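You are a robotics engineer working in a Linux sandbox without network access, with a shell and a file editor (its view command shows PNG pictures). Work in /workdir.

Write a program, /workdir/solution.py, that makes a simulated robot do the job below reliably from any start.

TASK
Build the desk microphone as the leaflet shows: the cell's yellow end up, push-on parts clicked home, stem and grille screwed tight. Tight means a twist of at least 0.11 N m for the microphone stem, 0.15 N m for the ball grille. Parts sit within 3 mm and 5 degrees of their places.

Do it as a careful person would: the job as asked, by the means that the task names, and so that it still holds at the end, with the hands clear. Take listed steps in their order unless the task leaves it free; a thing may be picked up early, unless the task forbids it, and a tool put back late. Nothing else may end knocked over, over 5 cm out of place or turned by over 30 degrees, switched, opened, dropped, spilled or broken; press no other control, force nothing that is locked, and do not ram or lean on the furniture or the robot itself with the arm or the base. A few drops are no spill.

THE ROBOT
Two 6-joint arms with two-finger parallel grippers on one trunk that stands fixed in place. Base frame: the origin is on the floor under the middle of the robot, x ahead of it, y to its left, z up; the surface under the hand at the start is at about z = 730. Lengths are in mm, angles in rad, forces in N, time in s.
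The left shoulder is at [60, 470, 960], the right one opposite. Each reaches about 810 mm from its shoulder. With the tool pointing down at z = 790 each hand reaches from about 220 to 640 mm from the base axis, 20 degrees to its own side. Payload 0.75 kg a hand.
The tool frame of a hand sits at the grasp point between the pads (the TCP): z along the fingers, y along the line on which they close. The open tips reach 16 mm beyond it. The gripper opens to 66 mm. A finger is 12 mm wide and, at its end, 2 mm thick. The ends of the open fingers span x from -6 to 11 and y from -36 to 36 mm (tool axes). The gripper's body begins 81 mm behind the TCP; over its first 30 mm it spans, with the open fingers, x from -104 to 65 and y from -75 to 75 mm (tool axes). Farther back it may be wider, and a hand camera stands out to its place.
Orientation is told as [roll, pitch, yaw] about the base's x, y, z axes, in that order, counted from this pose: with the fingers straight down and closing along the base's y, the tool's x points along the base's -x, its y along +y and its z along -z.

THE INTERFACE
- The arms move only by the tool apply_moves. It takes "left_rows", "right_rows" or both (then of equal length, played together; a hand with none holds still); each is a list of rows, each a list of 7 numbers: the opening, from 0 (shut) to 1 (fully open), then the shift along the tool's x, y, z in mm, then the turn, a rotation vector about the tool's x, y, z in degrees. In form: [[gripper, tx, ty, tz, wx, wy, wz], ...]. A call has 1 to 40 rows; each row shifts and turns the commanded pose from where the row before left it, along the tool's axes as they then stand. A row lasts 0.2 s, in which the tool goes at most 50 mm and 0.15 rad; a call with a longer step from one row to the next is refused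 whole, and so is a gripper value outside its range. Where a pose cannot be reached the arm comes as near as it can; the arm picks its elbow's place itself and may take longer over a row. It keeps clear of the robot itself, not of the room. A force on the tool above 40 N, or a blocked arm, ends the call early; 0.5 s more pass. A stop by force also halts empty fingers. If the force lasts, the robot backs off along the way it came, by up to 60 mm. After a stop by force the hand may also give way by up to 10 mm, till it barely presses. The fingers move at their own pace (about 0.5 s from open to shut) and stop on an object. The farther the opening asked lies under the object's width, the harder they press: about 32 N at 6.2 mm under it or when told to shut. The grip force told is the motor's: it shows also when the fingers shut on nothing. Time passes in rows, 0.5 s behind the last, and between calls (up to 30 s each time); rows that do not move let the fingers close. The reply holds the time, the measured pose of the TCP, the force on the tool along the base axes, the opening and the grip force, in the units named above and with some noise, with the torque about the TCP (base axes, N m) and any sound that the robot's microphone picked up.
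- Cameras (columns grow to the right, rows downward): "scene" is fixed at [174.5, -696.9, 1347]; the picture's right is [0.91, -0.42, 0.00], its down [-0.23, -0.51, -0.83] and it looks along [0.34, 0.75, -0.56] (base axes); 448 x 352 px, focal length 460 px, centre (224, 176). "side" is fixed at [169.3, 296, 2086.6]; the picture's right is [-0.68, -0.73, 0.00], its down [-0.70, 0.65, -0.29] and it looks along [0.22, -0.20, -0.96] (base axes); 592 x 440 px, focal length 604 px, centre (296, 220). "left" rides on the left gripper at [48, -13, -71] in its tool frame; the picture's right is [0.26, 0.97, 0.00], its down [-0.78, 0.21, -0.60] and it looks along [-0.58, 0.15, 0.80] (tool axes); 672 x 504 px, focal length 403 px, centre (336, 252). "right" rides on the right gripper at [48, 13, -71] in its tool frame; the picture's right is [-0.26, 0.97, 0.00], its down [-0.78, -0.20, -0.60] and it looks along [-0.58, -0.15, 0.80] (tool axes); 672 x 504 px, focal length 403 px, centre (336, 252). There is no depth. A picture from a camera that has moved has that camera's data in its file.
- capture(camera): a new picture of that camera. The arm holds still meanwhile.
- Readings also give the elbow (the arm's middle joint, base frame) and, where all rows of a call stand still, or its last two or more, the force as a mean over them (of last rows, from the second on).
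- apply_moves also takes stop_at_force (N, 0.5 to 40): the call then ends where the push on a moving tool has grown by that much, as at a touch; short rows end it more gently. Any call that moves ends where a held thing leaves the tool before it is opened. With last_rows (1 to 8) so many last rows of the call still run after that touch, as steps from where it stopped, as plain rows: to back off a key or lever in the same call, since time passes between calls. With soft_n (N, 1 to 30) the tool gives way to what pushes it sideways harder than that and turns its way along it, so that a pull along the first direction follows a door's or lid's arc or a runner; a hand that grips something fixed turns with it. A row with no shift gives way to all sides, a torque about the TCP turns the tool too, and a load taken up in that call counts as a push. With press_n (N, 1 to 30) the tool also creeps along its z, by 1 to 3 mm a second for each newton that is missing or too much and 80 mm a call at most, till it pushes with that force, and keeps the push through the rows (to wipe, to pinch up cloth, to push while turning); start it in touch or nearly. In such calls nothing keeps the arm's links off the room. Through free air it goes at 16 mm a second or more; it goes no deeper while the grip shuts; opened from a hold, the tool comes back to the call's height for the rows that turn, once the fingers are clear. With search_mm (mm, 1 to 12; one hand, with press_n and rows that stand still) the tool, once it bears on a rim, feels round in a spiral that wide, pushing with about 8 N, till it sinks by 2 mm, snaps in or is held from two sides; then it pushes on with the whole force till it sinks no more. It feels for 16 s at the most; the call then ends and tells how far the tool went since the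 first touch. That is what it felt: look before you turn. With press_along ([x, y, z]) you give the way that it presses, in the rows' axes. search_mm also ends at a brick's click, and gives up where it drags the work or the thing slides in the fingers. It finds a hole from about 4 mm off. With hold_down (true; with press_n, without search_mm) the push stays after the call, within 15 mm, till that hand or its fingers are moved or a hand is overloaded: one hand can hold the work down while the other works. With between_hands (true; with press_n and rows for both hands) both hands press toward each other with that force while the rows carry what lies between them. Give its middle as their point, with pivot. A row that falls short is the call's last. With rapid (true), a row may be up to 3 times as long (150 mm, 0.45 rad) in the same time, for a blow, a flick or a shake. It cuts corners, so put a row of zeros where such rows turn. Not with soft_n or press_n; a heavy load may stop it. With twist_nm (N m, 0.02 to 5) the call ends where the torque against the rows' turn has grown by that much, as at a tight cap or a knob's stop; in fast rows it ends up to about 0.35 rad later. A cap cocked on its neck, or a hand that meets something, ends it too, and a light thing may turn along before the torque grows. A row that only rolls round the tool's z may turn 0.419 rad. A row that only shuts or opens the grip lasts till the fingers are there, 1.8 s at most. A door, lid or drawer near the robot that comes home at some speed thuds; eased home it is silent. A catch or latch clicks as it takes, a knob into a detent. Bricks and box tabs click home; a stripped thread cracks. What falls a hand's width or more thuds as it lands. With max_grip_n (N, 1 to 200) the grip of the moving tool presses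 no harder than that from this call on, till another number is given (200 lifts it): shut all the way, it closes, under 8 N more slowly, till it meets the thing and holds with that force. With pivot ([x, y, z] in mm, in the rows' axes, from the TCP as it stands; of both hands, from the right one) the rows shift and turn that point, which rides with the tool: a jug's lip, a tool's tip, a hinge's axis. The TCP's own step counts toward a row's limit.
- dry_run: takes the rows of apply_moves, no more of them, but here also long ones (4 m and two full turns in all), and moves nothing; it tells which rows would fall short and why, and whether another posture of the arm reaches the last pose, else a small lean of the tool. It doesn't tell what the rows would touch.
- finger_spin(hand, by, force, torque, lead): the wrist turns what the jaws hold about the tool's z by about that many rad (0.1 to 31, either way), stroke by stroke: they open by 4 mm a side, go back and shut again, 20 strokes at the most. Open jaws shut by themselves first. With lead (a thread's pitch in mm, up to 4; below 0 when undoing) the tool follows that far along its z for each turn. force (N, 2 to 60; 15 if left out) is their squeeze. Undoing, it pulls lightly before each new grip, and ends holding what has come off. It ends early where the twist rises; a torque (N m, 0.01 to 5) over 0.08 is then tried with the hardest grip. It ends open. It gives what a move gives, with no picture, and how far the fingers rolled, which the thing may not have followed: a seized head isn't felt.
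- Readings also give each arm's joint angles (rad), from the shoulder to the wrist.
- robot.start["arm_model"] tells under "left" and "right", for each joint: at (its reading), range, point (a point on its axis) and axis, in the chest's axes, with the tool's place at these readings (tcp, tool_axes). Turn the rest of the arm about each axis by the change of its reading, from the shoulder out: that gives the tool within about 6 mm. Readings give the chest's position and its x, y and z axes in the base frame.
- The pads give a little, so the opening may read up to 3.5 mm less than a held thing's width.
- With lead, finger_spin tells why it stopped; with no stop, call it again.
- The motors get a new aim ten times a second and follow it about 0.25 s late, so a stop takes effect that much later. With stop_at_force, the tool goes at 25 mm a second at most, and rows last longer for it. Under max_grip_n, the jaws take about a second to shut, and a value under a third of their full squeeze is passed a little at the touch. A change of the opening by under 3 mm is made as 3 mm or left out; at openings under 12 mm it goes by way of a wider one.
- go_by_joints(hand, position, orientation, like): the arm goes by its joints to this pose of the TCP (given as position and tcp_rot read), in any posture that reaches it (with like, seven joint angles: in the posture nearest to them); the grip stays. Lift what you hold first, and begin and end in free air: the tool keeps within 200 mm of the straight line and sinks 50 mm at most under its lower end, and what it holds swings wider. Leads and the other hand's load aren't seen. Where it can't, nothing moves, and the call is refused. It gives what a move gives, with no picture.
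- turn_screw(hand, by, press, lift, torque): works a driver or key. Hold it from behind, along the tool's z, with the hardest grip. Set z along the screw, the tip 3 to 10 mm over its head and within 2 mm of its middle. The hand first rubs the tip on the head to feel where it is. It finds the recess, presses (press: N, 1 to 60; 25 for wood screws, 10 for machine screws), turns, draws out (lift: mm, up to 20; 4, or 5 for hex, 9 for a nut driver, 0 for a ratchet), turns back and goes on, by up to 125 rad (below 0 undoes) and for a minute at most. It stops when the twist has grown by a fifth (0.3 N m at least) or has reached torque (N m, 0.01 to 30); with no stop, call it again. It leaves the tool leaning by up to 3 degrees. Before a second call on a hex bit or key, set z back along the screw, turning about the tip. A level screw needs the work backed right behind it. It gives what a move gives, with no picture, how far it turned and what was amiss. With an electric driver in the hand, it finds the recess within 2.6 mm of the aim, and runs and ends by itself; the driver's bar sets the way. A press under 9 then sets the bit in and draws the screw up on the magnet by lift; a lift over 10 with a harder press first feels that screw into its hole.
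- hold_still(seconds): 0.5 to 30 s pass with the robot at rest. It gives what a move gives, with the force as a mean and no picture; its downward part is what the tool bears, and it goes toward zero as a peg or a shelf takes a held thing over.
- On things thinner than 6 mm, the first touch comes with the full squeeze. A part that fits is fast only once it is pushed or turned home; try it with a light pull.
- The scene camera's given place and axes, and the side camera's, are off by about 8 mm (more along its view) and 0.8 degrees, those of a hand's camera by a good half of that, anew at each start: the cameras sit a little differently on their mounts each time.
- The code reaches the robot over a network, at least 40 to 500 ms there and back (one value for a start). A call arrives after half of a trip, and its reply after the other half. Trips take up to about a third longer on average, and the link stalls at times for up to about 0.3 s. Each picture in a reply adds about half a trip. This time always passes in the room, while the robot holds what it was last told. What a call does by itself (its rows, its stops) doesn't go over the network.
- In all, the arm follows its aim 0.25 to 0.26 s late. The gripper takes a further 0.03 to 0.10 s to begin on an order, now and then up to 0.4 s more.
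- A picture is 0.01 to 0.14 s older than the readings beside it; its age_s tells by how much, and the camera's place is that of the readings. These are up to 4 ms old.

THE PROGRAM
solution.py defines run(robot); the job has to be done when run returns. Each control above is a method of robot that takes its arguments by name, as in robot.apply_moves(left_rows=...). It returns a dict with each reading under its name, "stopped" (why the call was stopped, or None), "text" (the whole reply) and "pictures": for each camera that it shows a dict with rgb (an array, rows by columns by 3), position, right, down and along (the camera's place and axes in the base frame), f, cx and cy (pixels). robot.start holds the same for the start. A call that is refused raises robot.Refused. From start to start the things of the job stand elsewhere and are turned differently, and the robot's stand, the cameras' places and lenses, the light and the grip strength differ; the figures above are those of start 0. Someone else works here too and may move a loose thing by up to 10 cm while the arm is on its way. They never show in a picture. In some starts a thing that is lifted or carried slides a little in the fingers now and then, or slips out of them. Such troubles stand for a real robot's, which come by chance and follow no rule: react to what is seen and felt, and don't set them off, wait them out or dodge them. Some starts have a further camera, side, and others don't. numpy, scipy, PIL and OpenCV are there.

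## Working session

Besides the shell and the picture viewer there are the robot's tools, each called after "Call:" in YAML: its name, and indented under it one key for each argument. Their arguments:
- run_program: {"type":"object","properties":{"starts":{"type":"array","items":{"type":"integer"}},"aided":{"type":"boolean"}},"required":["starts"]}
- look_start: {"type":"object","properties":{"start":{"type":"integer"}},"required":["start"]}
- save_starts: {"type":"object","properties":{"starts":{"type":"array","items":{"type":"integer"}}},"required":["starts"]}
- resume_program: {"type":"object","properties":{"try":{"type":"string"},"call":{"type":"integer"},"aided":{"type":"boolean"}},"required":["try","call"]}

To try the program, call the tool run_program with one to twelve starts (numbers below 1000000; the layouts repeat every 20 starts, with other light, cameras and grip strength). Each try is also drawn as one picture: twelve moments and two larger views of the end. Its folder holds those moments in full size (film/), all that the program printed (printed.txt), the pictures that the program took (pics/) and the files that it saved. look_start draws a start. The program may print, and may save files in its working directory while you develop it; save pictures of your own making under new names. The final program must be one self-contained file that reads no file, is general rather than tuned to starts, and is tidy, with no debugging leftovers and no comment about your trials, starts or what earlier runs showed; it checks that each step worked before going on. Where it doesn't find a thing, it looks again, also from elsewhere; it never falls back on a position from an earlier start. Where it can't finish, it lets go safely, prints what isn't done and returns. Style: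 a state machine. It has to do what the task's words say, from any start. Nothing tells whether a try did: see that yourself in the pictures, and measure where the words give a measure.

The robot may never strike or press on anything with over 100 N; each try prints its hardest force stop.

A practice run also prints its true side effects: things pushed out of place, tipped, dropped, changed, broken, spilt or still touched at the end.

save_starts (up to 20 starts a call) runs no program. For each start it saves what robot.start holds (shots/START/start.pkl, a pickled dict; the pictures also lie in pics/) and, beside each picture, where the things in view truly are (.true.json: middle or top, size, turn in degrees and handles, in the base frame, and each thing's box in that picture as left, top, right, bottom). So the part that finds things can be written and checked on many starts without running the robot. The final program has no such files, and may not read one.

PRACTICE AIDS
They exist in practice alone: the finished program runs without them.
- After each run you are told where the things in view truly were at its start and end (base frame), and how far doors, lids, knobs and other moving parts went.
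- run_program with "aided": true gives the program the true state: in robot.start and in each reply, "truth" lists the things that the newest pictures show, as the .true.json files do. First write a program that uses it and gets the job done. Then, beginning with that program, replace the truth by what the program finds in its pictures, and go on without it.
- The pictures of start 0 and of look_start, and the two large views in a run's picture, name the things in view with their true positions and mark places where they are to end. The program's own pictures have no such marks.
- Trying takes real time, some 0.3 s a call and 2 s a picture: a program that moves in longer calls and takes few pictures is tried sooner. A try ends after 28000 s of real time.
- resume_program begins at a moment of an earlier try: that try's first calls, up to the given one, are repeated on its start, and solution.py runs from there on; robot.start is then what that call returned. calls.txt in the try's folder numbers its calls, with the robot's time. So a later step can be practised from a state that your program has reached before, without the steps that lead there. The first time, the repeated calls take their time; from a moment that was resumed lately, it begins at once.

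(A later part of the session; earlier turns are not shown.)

```bash
cd /workdir; ls; ls src dev; wc -l src/*.py dev/*.py; cat src/a_base.py src/b_arm.py
```

```text
dev
pics
runs
shots
solution.py
src
start0
v
dev:
cal.pkl
cal24.pkl
col.pkl
col.py
design.py
design2.py
fing.py
fit24.pkl
fits.pkl
geo.py
kin.py
lay.py
ld.py
leaf.py
leaf1.py
leaf2.py
leaf3.py
leaf4.py
leaf5.py
leaf6.py
leaf7.py
leafpose.pkl
lib0.py
lib1.py
lib2.py
lib3.py
mont.py
old.py
ov.py
plot.py
prof.py
seq.py
t.py
tex.pkl
tune.py
wrap.py
x_1.py
x_10.py
x_11.py
x_12.py
x_13.py
x_14.py
x_15.py
x_16.py
x_17.py
x_2.py
x_20.py
x_21.py
x_22.py
x_3.py
x_4.py
x_5.py
x_6.py
x_7.py
x_8.py
x_9.py
x_cal.py
x_geo.py

src:
a_base.py
b_arm.py
c_view.py
d_calib.py
e_shapes.py
f_things.py
g_search.py
   151 src/a_base.py
   130 src/b_arm.py
   105 src/c_view.py
    79 src/d_calib.py
   107 src/e_shapes.py
   116 src/f_things.py
   136 src/g_search.py
    41 dev/col.py
    59 dev/design.py
    22 dev/design2.py
    38 dev/fing.py
    30 dev/geo.py
    40 dev/kin.py
     6 dev/lay.py
    33 dev/ld.py
    96 dev/leaf.py
    61 dev/leaf1.py
     7 dev/leaf2.py
    26 dev/leaf3.py
    11 dev/leaf4.py
    33 dev/leaf5.py
    30 dev/leaf6.py
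    35 dev/leaf7.py
    38 dev/lib0.py
    46 dev/lib1.py
   111 dev/lib2.py
   191 dev/lib3.py
    17 dev/mont.py
    23 dev/old.py
    15 dev/ov.py
    15 dev/plot.py
    12 dev/prof.py
     9 dev/seq.py
     8 dev/t.py
    43 dev/tune.py
    23 dev/wrap.py
    32 dev/x_1.py
    12 dev/x_10.py
    21 dev/x_11.py
     9 dev/x_12.py
    13 dev/x_13.py
    12 dev/x_14.py
    18 dev/x_15.py
    19 dev/x_16.py
    11 dev/x_17.py
    28 dev/x_2.py
    17 dev/x_20.py
    21 dev/x_21.py
    21 dev/x_22.py
    17 dev/x_3.py
    29 dev/x_4.py
    36 dev/x_5.py
    20 dev/x_6.py
    26 dev/x_7.py
    12 dev/x_8.py
    17 dev/x_9.py
    32 dev/x_cal.py
    25 dev/x_geo.py
  2391 total
"""Builds the desk microphone with two soft-jointed arms and their hand cameras.

The program is a state machine (class Job).  It calibrates both arms on the
leaflet, finds the parts, draws the base to where a hand can stand upright
over it, and fits the parts in the leaflet's order.  Every state checks its
result by sight, sound or touch before the next one begins.

Lengths are in mm, angles in rad unless named degrees, forces in N.
"""
import functools
import itertools
from collections import namedtuple

import cv2
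import numpy as np
from scipy.optimize import least_squares
from scipy.spatial.transform import Rotation


# ---------------------------------------------------------------- geometry

EX, EY, UP = np.eye(3)
DOWNWARD = np.diag([-1.0, 1.0, -1.0])       # tool axes with the fingers down
BOARD_Z, TABLE_Z = 740.0, 730.0

Pose = namedtuple("Pose", "p R")


class Trouble(Exception):
    """A step did not work; the state machine decides what follows."""


def vec(*values):
    return np.array(values, float)


def norm(v):
    return np.linalg.norm(v, axis=-1)


def unit(v):
    return v / np.maximum(norm(v), 1e-9)[..., None]


def turn(rotvec):
    return cv2.Rodrigues(np.array(rotvec, float))[0]


def rotvec(R):
    return Rotation.from_matrix(R).as_rotvec()


def rot_y(a):
    c, s = np.cos(a), np.sin(a)
    return np.array([[c, 0, s], [0, 1, 0], [-s, 0, c]])


def rot_z(a):
    c, s = np.cos(a), np.sin(a)
    return np.array([[c, -s, 0], [s, c, 0], [0, 0, 1]])


def tool_axes(roll=0.0, pitch=0.0, yaw=0.0):
    """Tool axes for roll, pitch and yaw in degrees from 'fingers down'."""
    roll, pitch, yaw = np.radians([roll, pitch, yaw])
    return rot_z(yaw) @ rot_y(pitch) @ turn(EX * roll) @ DOWNWARD


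def bearing(v):
    return np.arctan2(v[1], v[0])


def wrap(a):
    return (a + np.pi) % (2 * np.pi) - np.pi


def at_height(p, z):
    return vec(p[0], p[1], z)


# -------------------------------------------------------------- kinematics

UPPER_ARM, FOREARM, WRIST_TO_TCP = vec(59.55, 0, 300), 300.0, 199.7
JOINT_LOW = vec(-3.05, -1.81, 0.2, -3.05, -1.83, -3.05)
JOINT_HIGH = vec(3.05, 1.22, 3.1, 3.05, 2.19, 3.05)
JOINT_STIFFNESS = vec(43, 265, 227, 10.4, 37, 10.4)            # N m / rad
FINGER_END, FULL_OPENING = 15.75, 66.0
CAMERA_TURN = {"left": (-0.5441, -0.4188, 1.2639), "right": (-0.4487, -0.5827, 1.7593)}


def within_limits(q, margin):
    return q is not None and bool(((q > JOINT_LOW + margin) & (q < JOINT_HIGH - margin)).all())


class Chain:
    """One arm's kinematics, with the errors of its joints and mounts.

    errors: mount turn (3), mount shift (3), offsets of joints 2 to 6 (5),
    camera shift (3) and camera turn (3).  All zero gives the arm as it is read.
    """

    def __init__(self, side, errors=np.zeros(17)):
        self.side, self.errors = side, errors
        self.sign = 1 if side == "right" else -1
        self.mount = turn(errors[0:3])
        self.shoulder = vec(60, -470 * self.sign, 960) + errors[3:6]
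        self.offsets = np.r_[0, errors[6:11]]
        self.camera = Pose(vec(48, 12.7 * self.sign, -70.6) + errors[11:14],
                           turn(errors[14:17]) @ turn(CAMERA_TURN[side]))

    def links(self, q):
        """The TCP's pose, and a point on and the direction of each joint axis."""
        q, s = q + self.offsets, self.sign
        upper = self.mount @ rot_z(s * q[0]) @ rot_y(q[1])
        fore = upper @ rot_y(q[2])
        hand = fore @ rot_z(s * q[3]) @ rot_y(q[4])
        elbow = self.shoulder + upper @ UPPER_ARM
        wrist = elbow + fore[:, 2] * FOREARM
        points = np.array([self.shoulder, self.shoulder, elbow, wrist, wrist, wrist])
        axes = np.array([s * self.mount[:, 2], upper[:, 1], upper[:, 1],
                         s * fore[:, 2], hand[:, 1], s * hand[:, 2]])
        return Pose(wrist + hand[:, 2] * WRIST_TO_TCP, hand @ rot_z(s * q[5])), points, axes

    def tool(self, q):
        return self.links(q)[0]

    def eye(self, q):
        p, R = self.tool(q)
        return Pose(p + R @ self.camera.p, R @ self.camera.R)

    def jacobian(self, q, tip):
        """How a point fixed in the tool shifts (3 rows) and turns (3 rows) with the joints."""
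        (p, R), points, axes = self.links(q)
        return np.vstack([np.cross(axes, p + R @ tip - points).T, axes.T])

    def joints(self, p, R, like=None):
        """Joint angles for a TCP pose, with the wrist nearest to `like`; None if out of reach."""
        w = self.mount.T @ (p - R[:, 2] * WRIST_TO_TCP - self.shoulder)
        upper, crook = norm(UPPER_ARM), np.arctan2(UPPER_ARM[0], UPPER_ARM[2])
        cosine = (w @ w - upper ** 2 - FOREARM ** 2) / (2 * upper * FOREARM)
        if abs(cosine) > 1:
            return None
        bend = np.arccos(cosine)
        lift = np.arctan2(norm(w[:2]), w[2]) - np.arctan2(FOREARM * np.sin(bend), upper + FOREARM * cosine)
        M = (self.mount @ rot_z(bearing(w)) @ rot_y(lift + bend)).T @ R
        q = vec(self.sign * bearing(w), lift - crook, bend + crook, self.sign * bearing(M[:, 2]),
                np.arccos(np.clip(M[2, 2], -1, 1)), self.sign * np.arctan2(M[2, 1], -M[2, 0]))
        flipped = np.r_[q[:3], wrap(q[3] + np.pi), -q[4], wrap(q[5] + np.pi)]
        like = np.zeros(6) if like is None else like
        q = min(q, flipped, key=lambda a: np.abs(a - like)[3:] @ vec(3, 1, 1))
        return q - self.offsets


# ------------------------------------------------------------------ motion

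class Link:
    """The robot, with its newest readings and what it has heard."""

    def __init__(self, robot):
        self.robot, self.readings, self.heard = robot, robot.start, ""

    def call(self, control, **arguments):
        try:
            reply = getattr(self.robot, control)(**arguments)
        except self.robot.Refused as refusal:
            raise Trouble(f"{control} was refused: {refusal}")
        if "left_position" in reply:
            self.readings = reply
        self.heard += str(reply.get("heard") or "")
        return reply


class Arm:
    """One arm, steered in joint space against the sag and friction of its joints.

    `tip` is the point, fixed in the tool, that the moves place; `aim` holds the
    joint angles last commanded and `goal` the pose that they were meant to give.
    """

    def __init__(self, link, side):
        self.link, self.side = link, side
        self.read = self.chain = Chain(side)
        self.tip, self.trim, self.gain = np.zeros(3), np.zeros(6), np.ones(3)
        self.opening = min(self.width, FULL_OPENING)
        self.aim, self.goal, self.aim_known = self.q, self.pose, False

    def reading(self, name):
        return np.array(self.link.readings[f"{self.side}_{name}"], float)

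    @property
    def width(self):
        return float(self.reading("width"))

    @property
    def q(self):
        """The joint readings, sharpened by the finer reading of the TCP's pose."""
        q = np.delete(self.reading("joint angles"), 2)
        p, R = self.read.tool(q)
        axes = tool_axes(*np.degrees(self.reading("tcp_rot")))
        weight = 1 / np.repeat([50, 0.6], 3)
        A = np.vstack([self.read.jacobian(q, np.zeros(3)) * weight[:, None] * 1e3, np.eye(6) * 1e3])
        b = np.r_[np.r_[self.reading("position") - p, rotvec(axes @ R.T)] * weight * 1e3, np.zeros(6)]
        return q + np.linalg.lstsq(A, b, rcond=None)[0]

    @property
    def pose(self):
        """Where the tip truly is, and the tool's true axes."""
        p, R = self.chain.tool(self.q)
        return Pose(p + R @ self.tip, R)

    def joints(self, p, R, like=None):
        return self.chain.joints(p - R @ self.tip, R, like)

    def send(self, path, **options):
        """Commands a list of joint vectors; True if the call ran to its end."""
        if not all(within_limits(q, 0) for q in path):
            raise Trouble(f"the {self.side} arm cannot reach that far")
        poses = [self.read.tool(q) for q in [self.aim, *path]]
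        rows = [[self.opening / FULL_OPENING, *(a.R.T @ (b.p - a.p)), *np.degrees(rotvec(a.R.T @ b.R))]
                for a, b in zip(poses, poses[1:])]
        rows = np.array(rows).tolist()
        for i in range(0, len(rows), 40):
            reply = self.link.call("apply_moves", **{self.side + "_rows": rows[i:i + 40]}, **options)
            if reply["stopped"]:
                self.aim, self.goal, self.aim_known = self.q, self.pose, False
                self.trim = np.zeros(6)
                return False
        self.aim = path[-1]
        return True

    def compensate(self, q, motion):
        """The command that brings the joints to q when they arrive with this motion."""
        tool, (shoulder, _, elbow, wrist, *_), axes = self.read.links(q)
        hand = wrist + tool.R[:, 2] * 75
        masses = ((0.8, shoulder + 0.65 * (elbow - shoulder)), (1.1, (elbow + wrist) / 2), (1.1, hand))
        loads = [9.81e-3 * axes[1] @ np.cross(UP, sum(m * (c - pivot) for m, c in borne))
                 for pivot, borne in ((shoulder, masses), (elbow, masses[1:]))]
        sag = vec(0, 2.1 * loads[0], 2.3 * loads[1], 0, 0, 0)
        friction = vec(5, 4 + loads[0], 6.5, 2.5, 2, 4.3)
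        return q + 1e-3 * (friction * np.clip(motion / 0.003, -1, 1) - sag) + self.trim

    def synchronise(self):
        """Makes the robot's commanded pose equal to `aim` again, as it is not after a stop."""
        q = self.compensate(self.q, 0)
        p, R = self.read.tool(q)
        try:
            reply = self.link.call("go_by_joints", hand=self.side, position=p.tolist(),
                                   orientation=Rotation.from_matrix(R @ DOWNWARD).as_euler("xyz").tolist(),
                                   like=np.insert(q, 2, 0).tolist())
        except Trouble:
            return
        self.aim, self.aim_known = q, not reply["stopped"]

    def sweep(self, waypoints):
        """Goes through joint vectors on straight lines in joint space."""
        self.trim = np.zeros(6)
        before = [self.q, *waypoints][-2]
        stops = [self.compensate(q, 0) for q in waypoints[:-1]]
        stops.append(self.compensate(waypoints[-1], (waypoints[-1] - before) / 5))
        path = []
        for a, b in zip([self.aim, *stops], stops):
            poses = [self.read.tool(q) for q in np.linspace(a, b, 13)]
            rows = max(max(norm(u.p - v.p) / 35, norm(rotvec(u.R.T @ v.R)) / 0.12)
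                       for u, v in zip(poses, poses[1:])) * 12
            path += list(np.linspace(a, b, int(rows) + 2)[1:])
        p, R = self.chain.tool(waypoints[-1])
        self.goal = Pose(p + R @ self.tip, R)
        if not self.send(path):
            raise Trouble(f"the {self.side} arm was stopped on its way")

    def set_opening(self, opening):
        self.opening = float(np.clip(opening, 0, FULL_OPENING))
        self.send([self.aim])

    def look(self):
        picture = self.link.call("capture", camera=self.side)["pictures"][self.side]
        R = np.array([picture[k] for k in ("right", "down", "along")]).T @ self.read.camera.R.T
        q = self.read.joints(picture["position"] - R @ self.read.camera.p, R, self.q)
        if q is None or np.abs(q - self.q).max() > 0.02:
            q = self.q
        return View(picture, self.chain, q, self.width, self.gain)
```

```bash
cd /workdir; cat src/c_view.py src/d_calib.py
```

```text
# ---------------------------------------------------------------- pictures

MAT_COLOUR, FAINT_EDGE = vec(98, 121, 141), 0.25
MATERIALS = {           # ranges of redness, blueness and brightness (see View.tones)
    "mat": ((-0.22, -0.16), (0.11, 0.17), (4.2, 5.4)),
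    "wood": ((0.13, 0.22), (-0.35, -0.19), (4.5, 5.6)),
    "green": ((-1.4, -0.45), (-0.8, -0.25), (3.0, 5.6)),
    "blue": ((-0.5, -0.15), (0.25, 0.55), (3.0, 5.3)),
    "orange": ((0.35, 0.9), (-1.2, -0.25), (3.3, 5.5)),
    "yellow": ((0.0, 0.3), (-1.7, -0.47), (3.8, 5.6)),
    "brass": ((0.0, 0.4), (-1.4, -0.45), (3.4, 4.8)),
    "dark": ((-0.17, 0.12), (-0.25, 0.15), (2.0, 4.05)),
    "slate": ((-0.05, 0.05), (-0.02, 0.09), (4.0, 4.75)),
    "white": ((-0.05, 0.06), (-0.05, 0.05), (4.8, 6.0)),
    "steel": ((-0.09, 0.1), (-0.14, 0.07), (4.2, 6.0)),
    "mesh": ((-0.04, 0.07), (-0.04, 0.07), (3.9, 5.4)),
}
TONE_RANGES, TONE_SLACK = np.float32(list(MATERIALS.values())), np.float32([0.035, 0.04, 0.15])
MAT, WOOD = 0, 1


def finger_corners(width, depth):
    """Corners of the +y finger's cross-section this far behind its end (tool axes)."""
    return np.array([[x, width / 2 + y, FINGER_END - depth]
                     for x in (8.06 + 0.206 * depth, -1.75 - 0.349 * depth)
                     for y in (0.096 * depth, 2.07 + 0.429 * depth)])


def sample(image, uv, border=cv2.BORDER_REPLICATE):
    """The image's values at pixel positions of any array shape."""
    flat = np.clip(uv, -1e4, 1e4).astype(np.float32).reshape(-1, 2)
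    padded = np.vstack([flat, np.zeros((-len(flat) % 1024 or 1024, 2), np.float32)]).reshape(-1, 1024, 2)
    values = cv2.remap(image, padded, None, cv2.INTER_LINEAR, borderMode=border)
    return values.reshape(-1, *image.shape[2:])[:len(flat)].reshape(*uv.shape[:-1], *image.shape[2:])


class View:
    """A hand camera's picture and the arm posture that it was taken in."""

    def __init__(self, picture, chain, q, width, gain):
        self.rgb = np.ascontiguousarray(picture["rgb"], np.uint8)
        self.focal, self.centre = picture["f"], vec(picture["cx"], picture["cy"]) - 0.5
        self.q, self.width, self.gain, self.fields = q, width, gain, {}
        self.place(chain)

    def place(self, chain):
        """Sets the camera's pose by these kinematics and masks the hand's own fingers."""
        self.side, self.eye, self.tool = chain.side, chain.eye(self.q), chain.tool(self.q)
        self.unhidden = np.ones(self.rgb.shape[:2], np.float32)
        root = vec(29, self.width / 2 + 30, -46)
        corners = np.vstack([finger_corners(self.width, 0), finger_corners(self.width, 68), root])
        for mirror in (1, -1):
            outline = self.project(self.tool.p + (corners * (1, mirror, 1)) @ self.tool.R.T)
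            cv2.fillConvexPoly(self.unhidden, cv2.convexHull(outline.round().astype(np.int32)), 0)
        self.unhidden = cv2.erode(self.unhidden, np.ones((7, 7)))

    def project(self, points):
        local = (points - self.eye.p) @ self.eye.R
        return local[..., :2] / np.maximum(local[..., 2:], 1.0) * self.focal + self.centre

    def rays(self, uv):
        local = (uv - self.centre) / self.focal
        return unit(np.concatenate([local, np.ones_like(local[..., :1])], -1)) @ self.eye.R.T

    def on_level(self, uv, z):
        """Where the rays through these pixels meet a level plane."""
        rays = self.rays(uv)
        return self.eye.p + rays * (z - self.eye.p[2]) / np.minimum(rays[..., 2:], -0.05)

    def shows(self, uv):
        return sample(self.unhidden, uv, cv2.BORDER_CONSTANT) > 0.99

    def edge_field(self, blur):
        """Each pixel's edge direction (as a doubled angle), scaled to 1 on the ridge of an edge."""
        if blur not in self.fields:
            smooth = cv2.GaussianBlur(np.sqrt(self.rgb + np.float32(20)), (0, 0), blur)
            gx, gy = (cv2.Sobel(smooth, -1, d, 1 - d, ksize=1) * blur for d in (1, 0))
            xx, yy, xy = (gx * gx).sum(-1), (gy * gy).sum(-1), (gx * gy).sum(-1)
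            ridge = cv2.dilate(xx + yy, np.ones((int(4 * blur) | 1,) * 2)) + FAINT_EDGE ** 2
            self.fields[blur] = np.dstack([(xx - yy) / ridge, 2 * xy / ridge])
        return self.fields[blur]

    def tones(self):
        """Each pixel's redness, blueness and brightness, on log scales."""
        r, g, b = np.log(cv2.GaussianBlur(self.rgb * self.gain, (0, 0), 0.8) + 12).transpose(2, 0, 1)
        return np.dstack([r - g, b - g, (r + g + b) / 3]).astype(np.float32)

    def likeness(self, uv, materials):
        """How well the picture's colours at these pixels suit these materials (0 to 1)."""
        tones, ranges = sample(self.tones, uv), TONE_RANGES[materials]
        beyond = (tones - np.clip(tones, ranges[..., 0], ranges[..., 1])) / TONE_SLACK
        return np.exp(-0.5 * np.einsum("...c,...c->...", beyond, beyond))


def white_balance(views):
    """The gain that gives the mat in one camera's pictures its known colour."""
    pixels = np.vstack([view.rgb[::6, ::6][view.unhidden[::6, ::6] > 0] for view in views]).astype(float)
    r, g, b = pixels.T
    bluish = (b > 1.2 * r) & (b < 1.9 * r) & (g > 50)
    if bluish.sum() < 1000:
        raise Trouble("the mat was not seen")
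    return MAT_COLOUR / np.median(pixels[bluish], 0)


# ------------------------------------------------------------- calibration
# The leaflet is flat and rich in detail.  Marks matched between pictures of it,
# from varied postures of both arms, give the errors of joints and mounts.

LEAFLET_LEAN, LEAFLET_SIZE, LEAFLET_FOOT_Z = np.radians(30), (420.0, 297.0), 746.0
LEAFLET_AXES = rot_y(LEAFLET_LEAN) @ np.array([-EY, UP, -EX]).T      # across, up the sheet, facing
ERROR_SPREAD = np.repeat([0.006, 0.04, 6, 0.07, 4, 0.008], [2, 1, 3, 5, 3, 3])


def sheet_points(foot_x, coordinates):
    return vec(foot_x, 0, LEAFLET_FOOT_Z) + coordinates @ LEAFLET_AXES[:, :2].T


def flatten(view, foot_x):
    """The view as seen square on to the leaflet's plane: grey image, mask and source pixels."""
    grid = np.stack(np.meshgrid(np.arange(-400, 400, 0.8), np.arange(-50, 360, 0.8)), -1)
    uv = view.project(sheet_points(foot_x, grid))
    grey = sample(cv2.cvtColor(view.rgb, cv2.COLOR_RGB2GRAY), uv)
    mask = cv2.erode(view.shows(uv).astype(np.uint8), np.ones((13, 13)))
    white = np.percentile(grey[mask > 0], 90) if mask.any() else 255
    return np.clip(grey * (230.0 / max(white, 20)), 0, 255).astype(np.uint8), mask, uv.astype(np.float32)


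def match_marks(views, foot_x, tolerance):
    """Rows [view a, view b, pixel in a, pixel in b] of marks that lie on one plane."""
    sift, matcher, marks, rows = cv2.SIFT_create(700), cv2.BFMatcher(), [], []
    for view in views:
        grey, mask, uv = flatten(view, foot_x)
        keys, descriptors = sift.detectAndCompute(grey, mask)
        places = np.array([k.pt for k in keys]).reshape(-1, 2) - 0.25
        marks.append((places, descriptors, sample(uv, places)))
    for a, b in itertools.combinations(range(len(views)), 2):
        if min(len(marks[a][0]), len(marks[b][0])) < 20:
            continue
        pairs = np.array([(m.queryIdx, m.trainIdx) for m, n in matcher.knnMatch(marks[a][1], marks[b][1], k=2)
                          if m.distance < 0.75 * n.distance]).reshape(-1, 2)
        if len(pairs) < 15:
            continue
        _, agree = cv2.findHomography(marks[a][0][pairs[:, 0]], marks[b][0][pairs[:, 1]], cv2.RANSAC, tolerance)
        if agree is not None and agree.sum() >= 15:
            pairs = pairs[agree.ravel() > 0]
            pairs = pairs[::len(pairs) // 60 + 1]
            rows += [[a, b, *marks[a][2][i], *marks[b][2][j]] for i, j in pairs]
    return np.array(rows).reshape(-1, 6)


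def calibrate(views):
    """Returns both arms' chains and the x of the leaflet's foot."""
    def chains(x):
        return {"left": Chain("left", x[:17] * ERROR_SPREAD), "right": Chain("right", x[17:34] * ERROR_SPREAD)}

    def misfit(x):
        arms = chains(x)
        places, axes = map(np.array, zip(*[arms[view.side].eye(view.q) for view in views]))
        rays = np.einsum("nij,nj->ni", axes[first], directions)
        height = (places[first] - sheet_points(x[34], np.zeros(2))) @ LEAFLET_AXES[:, 2]
        points = places[first] - rays * (height / (rays @ LEAFLET_AXES[:, 2]))[:, None]
        local = np.einsum("nij,ni->nj", axes[second], points - places[second])
        return local[:, :2] / local[:, 2:] * focal - (marks[:, 4:] - centre)

    x, focal, centre = np.r_[np.zeros(34), 570], views[0].focal, views[0].centre
    for tolerance, scales in ((2.0, (50, 5, 1)), (1.5, (0.5,))):
        marks = match_marks(views, x[34], tolerance)
        if len(marks) < 300:
            raise Trouble("the leaflet was not seen well enough to calibrate the arms")
        first, second = marks[:, :2].T.astype(int)
        directions = np.c_[(marks[:, 2:4] - centre) / focal, np.ones(len(marks))]
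        for scale in scales:
            for _ in range(3):
                weight = 0.5 / np.sqrt(1 + (norm(misfit(x)) / scale) ** 2)[:, None] / scale
                x = least_squares(lambda x: np.r_[(misfit(x) * weight).ravel(), x[:34]], x,
                                  method="lm", max_nfev=3 * len(x)).x
        for view in views:
            view.place(chains(x)[view.side])
    if np.median(norm(misfit(x))) > 1.0:
        raise Trouble("the calibration does not fit the pictures")
    return chains(x), x[34]
```

```bash
cd /workdir; cat src/e_shapes.py src/f_things.py src/g_search.py
```

```text
# ------------------------------------------------------------------ shapes

class Shape:
    """A solid of revolution about z.

    The outline runs from the bottom's middle outward, up and in again.  Each
    (radius, height, material) names the material of the strip that ends there.
    """
    GRAIN, MARGIN = 0.25, 2.0

    def __init__(self, *outline):
        self.outline = np.array([point[:2] for point in outline], float)
        self.materials = np.array([list(MATERIALS).index(point[2]) for point in outline[1:]])
        self.normals = unit(np.diff(self.outline, axis=0)[:, ::-1] * (1, -1))
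        self.radius, self.height = self.outline.max(0)
        self.section = np.zeros(self.cell(self.outline.max(0) + self.MARGIN)[::-1], np.uint8)
        cv2.fillPoly(self.section, [self.cell(self.outline)], 1)
        self.section = cv2.erode(self.section, np.ones((5, 5)))

    def cell(self, rz):
        return np.round((rz + (0, self.MARGIN)) / self.GRAIN).astype(np.int32)

    def hides(self, points, eye):
        """Whether the solid lies between each point and the eye (all in the shape's axes)."""
        rays, middle = unit(eye - points), UP * self.height / 2
        along = np.sum((middle - points) * rays, -1)
        half = norm(vec(self.radius, self.height / 2)) ** 2 - norm(middle - points) ** 2 + along ** 2
        near = np.flatnonzero(half > 0)
        ends = np.maximum(along[near, None] + np.sqrt(half[near, None]) * (-1, 1), 0)
        steps = ends[:, :1] + np.diff(ends) * np.linspace(0, 1, 40) ** 2
        probes = points[near, None] + rays[near, None] * steps[..., None]
        cells = self.cell(np.stack([norm(probes[..., :2]), probes[..., 2]], -1))
        cells = np.clip(cells, 0, np.array(self.section.shape[::-1]) - 1)
        hidden = np.zeros(len(points), bool)
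        hidden[near] = self.section[cells[..., 1], cells[..., 0]].any(1)
        return hidden

    @functools.cache
    def skin(self, count):
        """Points spread evenly over the surface, with their normals and materials."""
        lengths = norm(np.diff(self.outline, axis=0))
        areas = np.pi * lengths * (self.outline[1:, 0] + self.outline[:-1, 0])
        where = np.interp((np.arange(count) + 0.5) / count, np.r_[0, np.cumsum(areas) / areas.sum()],
                          np.arange(len(self.outline)))
        strip, angle = where.astype(int), np.arange(count) * 2.39996
        rz = self.outline[strip] + np.diff(self.outline, axis=0)[strip] * (where - strip)[:, None]
        return revolve(rz, angle), revolve(self.normals[strip], angle), self.materials[strip]

    def edges(self, eye, spacing):
        """Points on, and directions of, the creases and outlines that face an eye."""
        def facing(strip, rz, angle):
            return np.sum(revolve(self.normals[strip], angle) * (eye - revolve(rz, angle)), -1) > 0

        points, directions = [], []
        for i, (a, b) in enumerate(zip(self.outline, self.outline[1:])):
            j = (i + 1) % len(self.normals)
            angle = np.arange(0, 2 * np.pi, spacing / max(b[0], 0.1)) if b[0] else np.zeros(0)
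            sharp = self.normals[i] @ self.normals[j] < 0.75 or self.materials[i] != self.materials[j]
            angle = angle[facing(i, b, angle) * 1 + facing(j, b, angle) == 1 if not sharp
                          else facing(i, b, angle) | facing(j, b, angle)]
            points.append(revolve(b, angle))
            directions.append(revolve(vec(1, 0), angle + np.pi / 2))
            out, up = self.normals[i]
            cosine = (a[0] - up * (eye[2] - a[1]) / out) / max(norm(eye[:2]), 1e-6) if out > 0 else 2
            if abs(cosine) < 1:
                count = int(norm(b - a) / spacing + 0.7)
                rz = a + (b - a) * (np.arange(count)[:, None] + 0.5) / max(count, 1)
                for angle in bearing(eye) + np.arccos(cosine) * vec(1, -1):
                    points.append(revolve(rz, np.full(count, angle)))
                    directions.append(revolve(unit(b - a), np.full(count, angle)))
        return np.vstack(points), np.vstack(directions)


def revolve(rz, angle):
    r, z = rz[..., 0], rz[..., 1]
    return np.stack([r * np.cos(angle), r * np.sin(angle), z + 0 * angle], -1)


def ball(radius, middle, degrees, material):
    return [(radius * np.cos(a), middle + radius * np.sin(a), material) for a in np.radians(degrees)]


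SHAPES = {
    "cap": Shape((0, 0), (4.2, 0, "dark"), (11, 0, "green"), (11, 13.1, "green"), (9.4, 16, "green"),
                 (0, 16, "green")),
    "knob": Shape((0, 0), (10.9, 0, "dark"), (10.3, 13.5, "dark"), (9.3, 16.5, "dark"), (8.5, 17, "dark"),
                  (0, 17, "white")),
    "stem": Shape((0, 0), (10.5, 0, "steel"), (10.5, 60, "steel"), (7.5, 60, "steel"), (7.5, 70.5, "steel"),
                  (6.2, 72, "steel"), (0, 72, "steel")),
    "barrel": Shape((0, 0), (7.7, 0, "dark"), (13.7, 0, "blue"), (15, 10, "blue"), (16, 60, "blue"),
                    (12.4, 60, "blue"), (12.4, 79, "steel"), (11, 80, "steel"), (9.4, 80, "steel"),
                    (9.4, 86.1, "steel"), (8.7, 87, "steel"), (7.4, 87, "steel"), (0, 87, "dark")),
    "cell": Shape((0, 0), (7, 0, "steel"), (7, 36, "dark"), (7, 48.5, "yellow"), (0, 48.5, "yellow")),
    "ring": Shape((13, 0), (17.4, 0, "orange"), (17.4, 10, "orange"), (13, 10, "orange"), (13, 0, "orange")),
    "capsule": Shape((0, 0), (11.95, 0, "brass"), (11.95, 23.9, "brass"), (10.5, 27, "brass"),
                     (9.7, 27, "brass"), (8.9, 28.9, "dark"), (0, 28.9, "slate")),
    "grille": Shape((0, 0), (17, 0, "steel"), (17, 13.4, "steel"), *ball(24, 31.7, (-33, -18, -4), "mesh"),
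                    (24.7, 30, "steel"), (24.7, 33.3, "steel"), *ball(24, 31.7, range(6, 91, 14), "mesh")),
    "base": Shape((0, 0), (70, 0, "dark"), (70, 13, "dark"), (67, 19, "slate"), (59.5, 24, "slate"),
                  (0, 24, "slate")),
    "stud": Shape((0, 0), (4.8, 0, "steel"), (4.8, 10, "steel"), (3.9, 11, "steel"), (3.9, 12, "white"),
                  (0, 12, "white")),
    "talk post": Shape((0, 0), (4, 0, "steel"), (4, 7, "steel"), (3, 8, "white"), (0, 8, "white")),
    "gain post": Shape((0, 1), (3, 1, "steel"), (3, 10, "steel"), (2, 11, "white"), (0, 11, "white")),
}


# ------------------------------------------------------------------ things

POSTS = {"stud": vec(22, 0, 24), "talk post": vec(-24, -28, 24), "gain post": vec(-24, 28, 24)}


class Thing:
    """A part at a pose: the middle of its bottom, and its axes with z toward its top."""

    def __init__(self, name, pose):
        self.name, self.shape, self.pose = name, SHAPES[name], pose

    def point(self, height):
        return self.pose.p + self.pose.R[:, 2] * height

    @property
    def middle(self):
        return self.point(self.shape.height / 2)

    @property
    def pieces(self):
        p, R = self.pose
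        posts = POSTS.items() if self.name == "base" else ()
        return [self] + [Thing(name, Pose(p + R @ place, R)) for name, place in posts]

    def move(self, pivot, motion):
        """Shifts by motion[:3] and turns by motion[3:] about the pivot."""
        R = turn(motion[3:])
        self.pose = Pose(pivot + motion[:3] + R @ (self.pose.p - pivot), R @ self.pose.R)


def pieces_of(things):
    return [piece for thing in things for piece in thing.pieces]


def in_sight(points, view, things):
    """Which points the view shows, with these things and the fingers in the way."""
    seen = view.shows(view.project(points))
    for piece in pieces_of(things):
        p, R = piece.pose
        seen[seen] = ~piece.shape.hides((points[seen] - p) @ R, (view.eye.p - p) @ R)
    return seen


def edges_in_sight(things, view, others):
    """Points on the things' visible edges, and the edges' normals in the picture (doubled angle)."""
    points, directions = [], []
    for piece in pieces_of(things):
        p, R = piece.pose
        spacing = norm(view.eye.p - piece.middle) / view.focal * np.clip(piece.shape.radius / 3, 2, 8)
        local = piece.shape.edges((view.eye.p - p) @ R, spacing)
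        points.append(p + local[0] @ R.T)
        directions.append(local[1] @ R.T)
    points, directions = np.vstack(points), np.vstack(directions)
    seen = in_sight(points, view, [*things, *others])
    du, dv = unit(view.project(points[seen] + directions[seen]) - view.project(points[seen])).T
    return points[seen], np.c_[dv * dv - du * du, -2 * du * dv]


def skin_of(things, count):
    """About `count` points on each piece: places, normals, materials, and weights that favour small patches."""
    skins = []
    for piece in pieces_of(things):
        points, normals, materials = piece.shape.skin(count if piece in things else count // 5)
        p, R = piece.pose
        skins.append((p + points @ R.T, normals @ R.T, materials, np.bincount(materials)[materials] ** -0.5))
    return [np.concatenate(column) for column in zip(*skins)]


def skin_in_sight(things, view, others):
    points, normals, materials, weights = skin_of(things, 200)
    weights = weights * np.sum(normals * unit(view.eye.p - points), -1)
    seen = weights > 0
    seen[seen] = in_sight(points[seen], view, [*things, *others])
    return points[seen], materials[seen], weights[seen]


Match = namedtuple("Match", "edges colour count")       # shares of edges and colours met, edge points seen


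def align(things, views, freedom, others=(), blurs=(4, 2, 1)):
    """Moves the things as one till their edges and colours meet those in the pictures.

    freedom: rows of likely motions, each a shift and a turn about the first thing's middle.
    """
    def local(points):
        return (points - pivot - (best @ freedom)[:3]) @ turn((best @ freedom)[3:])

    random, pivot, starts = np.random.default_rng(0), things[0].middle, [thing.pose for thing in things]
    best, spread = np.zeros(len(freedom)), np.eye(len(freedom))
    for blur in blurs:
        sights = [(view, *edges_in_sight(things, view, others), *skin_in_sight(things, view, others)) for view in views]
        sights = [(view, local(rim), normals, local(skin), materials, weights)
                  for view, rim, normals, skin, materials, weights in sights if len(rim) and len(skin)]
        count, weight = sum(len(sight[1]) for sight in sights), sum(sight[5].sum() for sight in sights)
        if count < 15:
            return Match(0.0, 0.0, count)
        for _ in range(5):
            trials = np.vstack([best, random.multivariate_normal(best, spread, 50 * len(best))])
            motions = trials @ freedom
            turns = Rotation.from_rotvec(motions[:, 3:]).as_matrix().transpose(0, 2, 1)
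            shifts, edges, colour = (pivot + motions[:, :3])[:, None], 0, 0
            for view, rim, normals, skin, materials, weights in sights:
                field = sample(view.edge_field(blur), view.project(rim @ turns + shifts))
                edges = edges + np.einsum("tnc,nc->t", field, normals) / count
                colour = colour + view.likeness(view.project(skin @ turns + shifts), materials) @ weights / weight
            merit = min(0.5 * count, 100) * (edges + 0.7 * colour) - 0.5 * norm(trials) ** 2
            order = np.argsort(-merit)[:8 * len(best)]
            best, match = trials[order[0]], Match(edges[order[0]], colour[order[0]], count)
            spread = (trials[order] - best).T @ (trials[order] - best) / len(order)
        spread = spread * 4 + np.eye(len(best)) * 0.002
        for thing, start in zip(things, starts):
            thing.pose = start
            thing.move(pivot, best @ freedom)
    return match


# ------------------------------------------------------------------ search

GRID_STEP = 4.0
GRID = np.stack(np.meshgrid(np.arange(160, 720, GRID_STEP), np.arange(-600, 600, GRID_STEP), indexing="ij"), -1)


def grid_cell(points):
    cells = np.round((points[..., :2] - GRID[0, 0]) / GRID_STEP).astype(int)
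    return tuple(np.moveaxis(np.clip(cells, 0, np.array(GRID.shape[:2]) - 1), -1, 0))


def lifted(places, z):
    return np.concatenate([places[..., :2], np.broadcast_to(z, places.shape[:-1])[..., None]], -1)


def seen_as(materials, views, points):
    """For each view: whether it shows these points in the colour of one of the materials."""
    pixels = [view.project(points) for view in views]
    return np.array([view.shows(uv) & (np.max([view.likeness(uv, m) for m in materials], 0) > 0.5)
                     for view, uv in zip(views, pixels)])


class Board:
    """What stays put: the mat's outline, the wooden fittings on it and the leaflet."""

    def __init__(self, views, leaflet):
        self.leaflet = leaflet
        bare = cv2.morphologyEx(seen_as([MAT], views, lifted(GRID, BOARD_Z)).any(0).astype(np.uint8),
                                cv2.MORPH_OPEN, np.ones((2, 2)), anchor=(0, 0))
        _, labels, areas, _ = cv2.connectedComponentsWithStats(cv2.dilate(bare, np.ones((5, 5))))
        mat = (bare > 0) & (labels == 1 + np.argmax(areas[1:, cv2.CC_STAT_AREA]))
        inside = cv2.fillConvexPoly(bare * 0, cv2.convexHull(cv2.findNonZero(mat.astype(np.uint8))), 1)
        self.inset = GRID_STEP * (cv2.distanceTransform(inside, cv2.DIST_L2, 5)
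                                  - cv2.distanceTransform(1 - inside, cv2.DIST_L2, 5))
        places = GRID[(self.inset > 12) & ~mat & ~self.behind_leaflet(GRID, 15)]
        columns = lifted(places[:, None] + np.zeros((8, 1)), BOARD_Z + 4.0 * np.arange(8))
        solid = np.cumprod(~seen_as([MAT], views, columns).any(0), 1) > 0
        wooden = seen_as([WOOD], views, columns[:, 1]).sum(0) > seen_as(range(2, 12), views, columns[:, 1]).sum(0)
        self.fittings = columns[wooden][solid[wooden]]

    def behind_leaflet(self, points, margin):
        offset = points[..., :2] - self.leaflet
        return (offset[..., 0] > -margin) & (np.abs(offset[..., 1]) < LEAFLET_SIZE[0] / 2 + margin)

    def level(self, points):
        return np.where(self.inset[grid_cell(points)] > -2 * GRID_STEP, BOARD_Z, TABLE_Z)


def attitudes(name):
    """The ways a part can rest: its axes, and the height of its middle over the ground."""
    shape, lying = SHAPES[name], np.radians(76 if name == "grille" else 90)
    tilts = {"base": [0], "ring": [0], "cap": [0, lying, np.pi], "knob": [0, lying, np.pi],
             "capsule": [0, lying, np.pi]}.get(name, [0, lying])
    for tilt in tilts:
        lift = np.max((shape.outline - (0, shape.height / 2)) @ (np.sin(tilt), -np.cos(tilt)))
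        for yaw in np.radians(range(0, 360, 15)) if tilt == lying else [0]:
            yield rot_z(yaw) @ rot_y(tilt), lift


def resting_freedom(thing, shift, rise):
    """The likely errors in the pose of a thing that rests on something level."""
    freedom, axis = np.diag(vec(shift, shift, rise, 0, 0, shift / 30)), thing.pose.R[:, 2]
    if abs(axis[2]) < 0.5:
        freedom[3, 3:] = np.cross(UP, axis) * (0.1 if thing.name == "grille" else 0.01)
        return freedom[[0, 1, 2, 3, 5]]
    return freedom[[0, 1, 2, 5] if thing.name == "base" else [0, 1, 2]]


def merit(match):
    return match.edges * match.colour * match.count / (match.count + 30)


def candidates(name, views, grounds):
    """The poses, at these points of the ground, in which the part's colours stand out best."""
    shape, found = SHAPES[name], []
    points, normals, materials = shape.skin(70)
    weights = np.bincount(materials)[materials] ** -0.5
    for R, lift in attitudes(name):
        middles, sums = grounds + UP * lift, np.zeros((2, 2, len(grounds)))
        for view in views:
            near = np.flatnonzero((np.abs(view.project(middles) - view.centre) < view.centre + 40).all(-1))
            facing = unit(view.eye.p - middles[near]) @ R @ normals.T
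            for tally, push, weight in zip(sums, (0, 6), (facing, 0.35 - np.abs(facing))):
                place, point = np.nonzero(weight > 0)
                uv = view.project(middles[near[place]] + ((points + normals * push - UP * shape.height / 2) @ R.T)[point])
                weight = weight[place, point] * weights[point] * view.shows(uv)
                tally += [np.bincount(near[place], w, len(grounds))
                          for w in (weight * view.likeness(uv, materials[point]), weight)]
        inside, around = sums[:, 0] / (sums[:, 1] + vec(0.05, 0.002)[:, None] * weights.sum())
        score = inside - 0.7 * around + 0.1 * (R[2, 2] > 0.9)
        found += [(score[i], middles[i], R) for i in np.argsort(-score)[:60] if score[i] > 0.2]
    chosen = []
    for _, middle, R in sorted(found, key=lambda entry: -entry[0]):
        if all(norm(middle - other.middle) > shape.radius or R[:, 2] @ other.pose.R[:, 2] < 0.8 for other in chosen):
            chosen.append(Thing(name, Pose(middle - R[:, 2] * shape.height / 2, R)))
            yield chosen[-1]


def turn_to_match(things, views):
    """Turns the base, with what is fitted on it, till its posts' colours are met best."""
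    def colour(yaw):
        for thing, start in zip(things, starts):
            thing.pose = start
            thing.move(starts[0].p, vec(0, 0, 0, 0, 0, yaw))
        skins = [(view, *skin_in_sight(things, view, [])) for view in views]
        return sum(view.likeness(view.project(points), materials) @ weights for view, points, materials, weights in skins)

    starts = [thing.pose for thing in things]
    colour(max(np.radians(range(0, 360, 6)), key=colour))


def search(name, views, board, others, around=None, reach=np.inf):
    """Looks for a part resting anywhere in these views; None if nothing matches."""
    grounds = lifted(GRID, board.level(GRID))
    shape, front = SHAPES[name], GRID[board.inset > 0, 0].min()
    own = seen_as(set(shape.materials), views, grounds + UP * min(shape.radius, shape.height) * 0.8).sum(0)
    shown = np.sum([view.shows(view.project(grounds)) for view in views], 0)
    likely = cv2.dilate((3 * own > shown).astype(np.uint8), np.ones((9, 9) if name == "ring" else (3, 3))) > 0
    likely &= ~board.behind_leaflet(GRID, 0) & (board.inset > -130) & (GRID[..., 0] > front - 25)
    if around is not None:
        likely &= norm(GRID - around[:2]) < reach
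    grounds = grounds[likely]
    for other in others:
        gap = norm((grounds - other.middle)[:, :2]) - other.shape.radius
        if other.name == "base":
            grounds[gap < -5, 2] = other.point(other.shape.height)[2]
        else:
            grounds = grounds[gap > 0]
    found = []
    for thing in itertools.islice(candidates(name, views, grounds), 6):
        match = align([thing], views, resting_freedom(thing, 3, 2), others, (3, 1.5))
        found.append((merit(match) * (1 + 0.2 * thing.pose.R[2, 2]), thing))
    search.debug = found
    return max(found, key=lambda entry: entry[0])[1] if found else None
```

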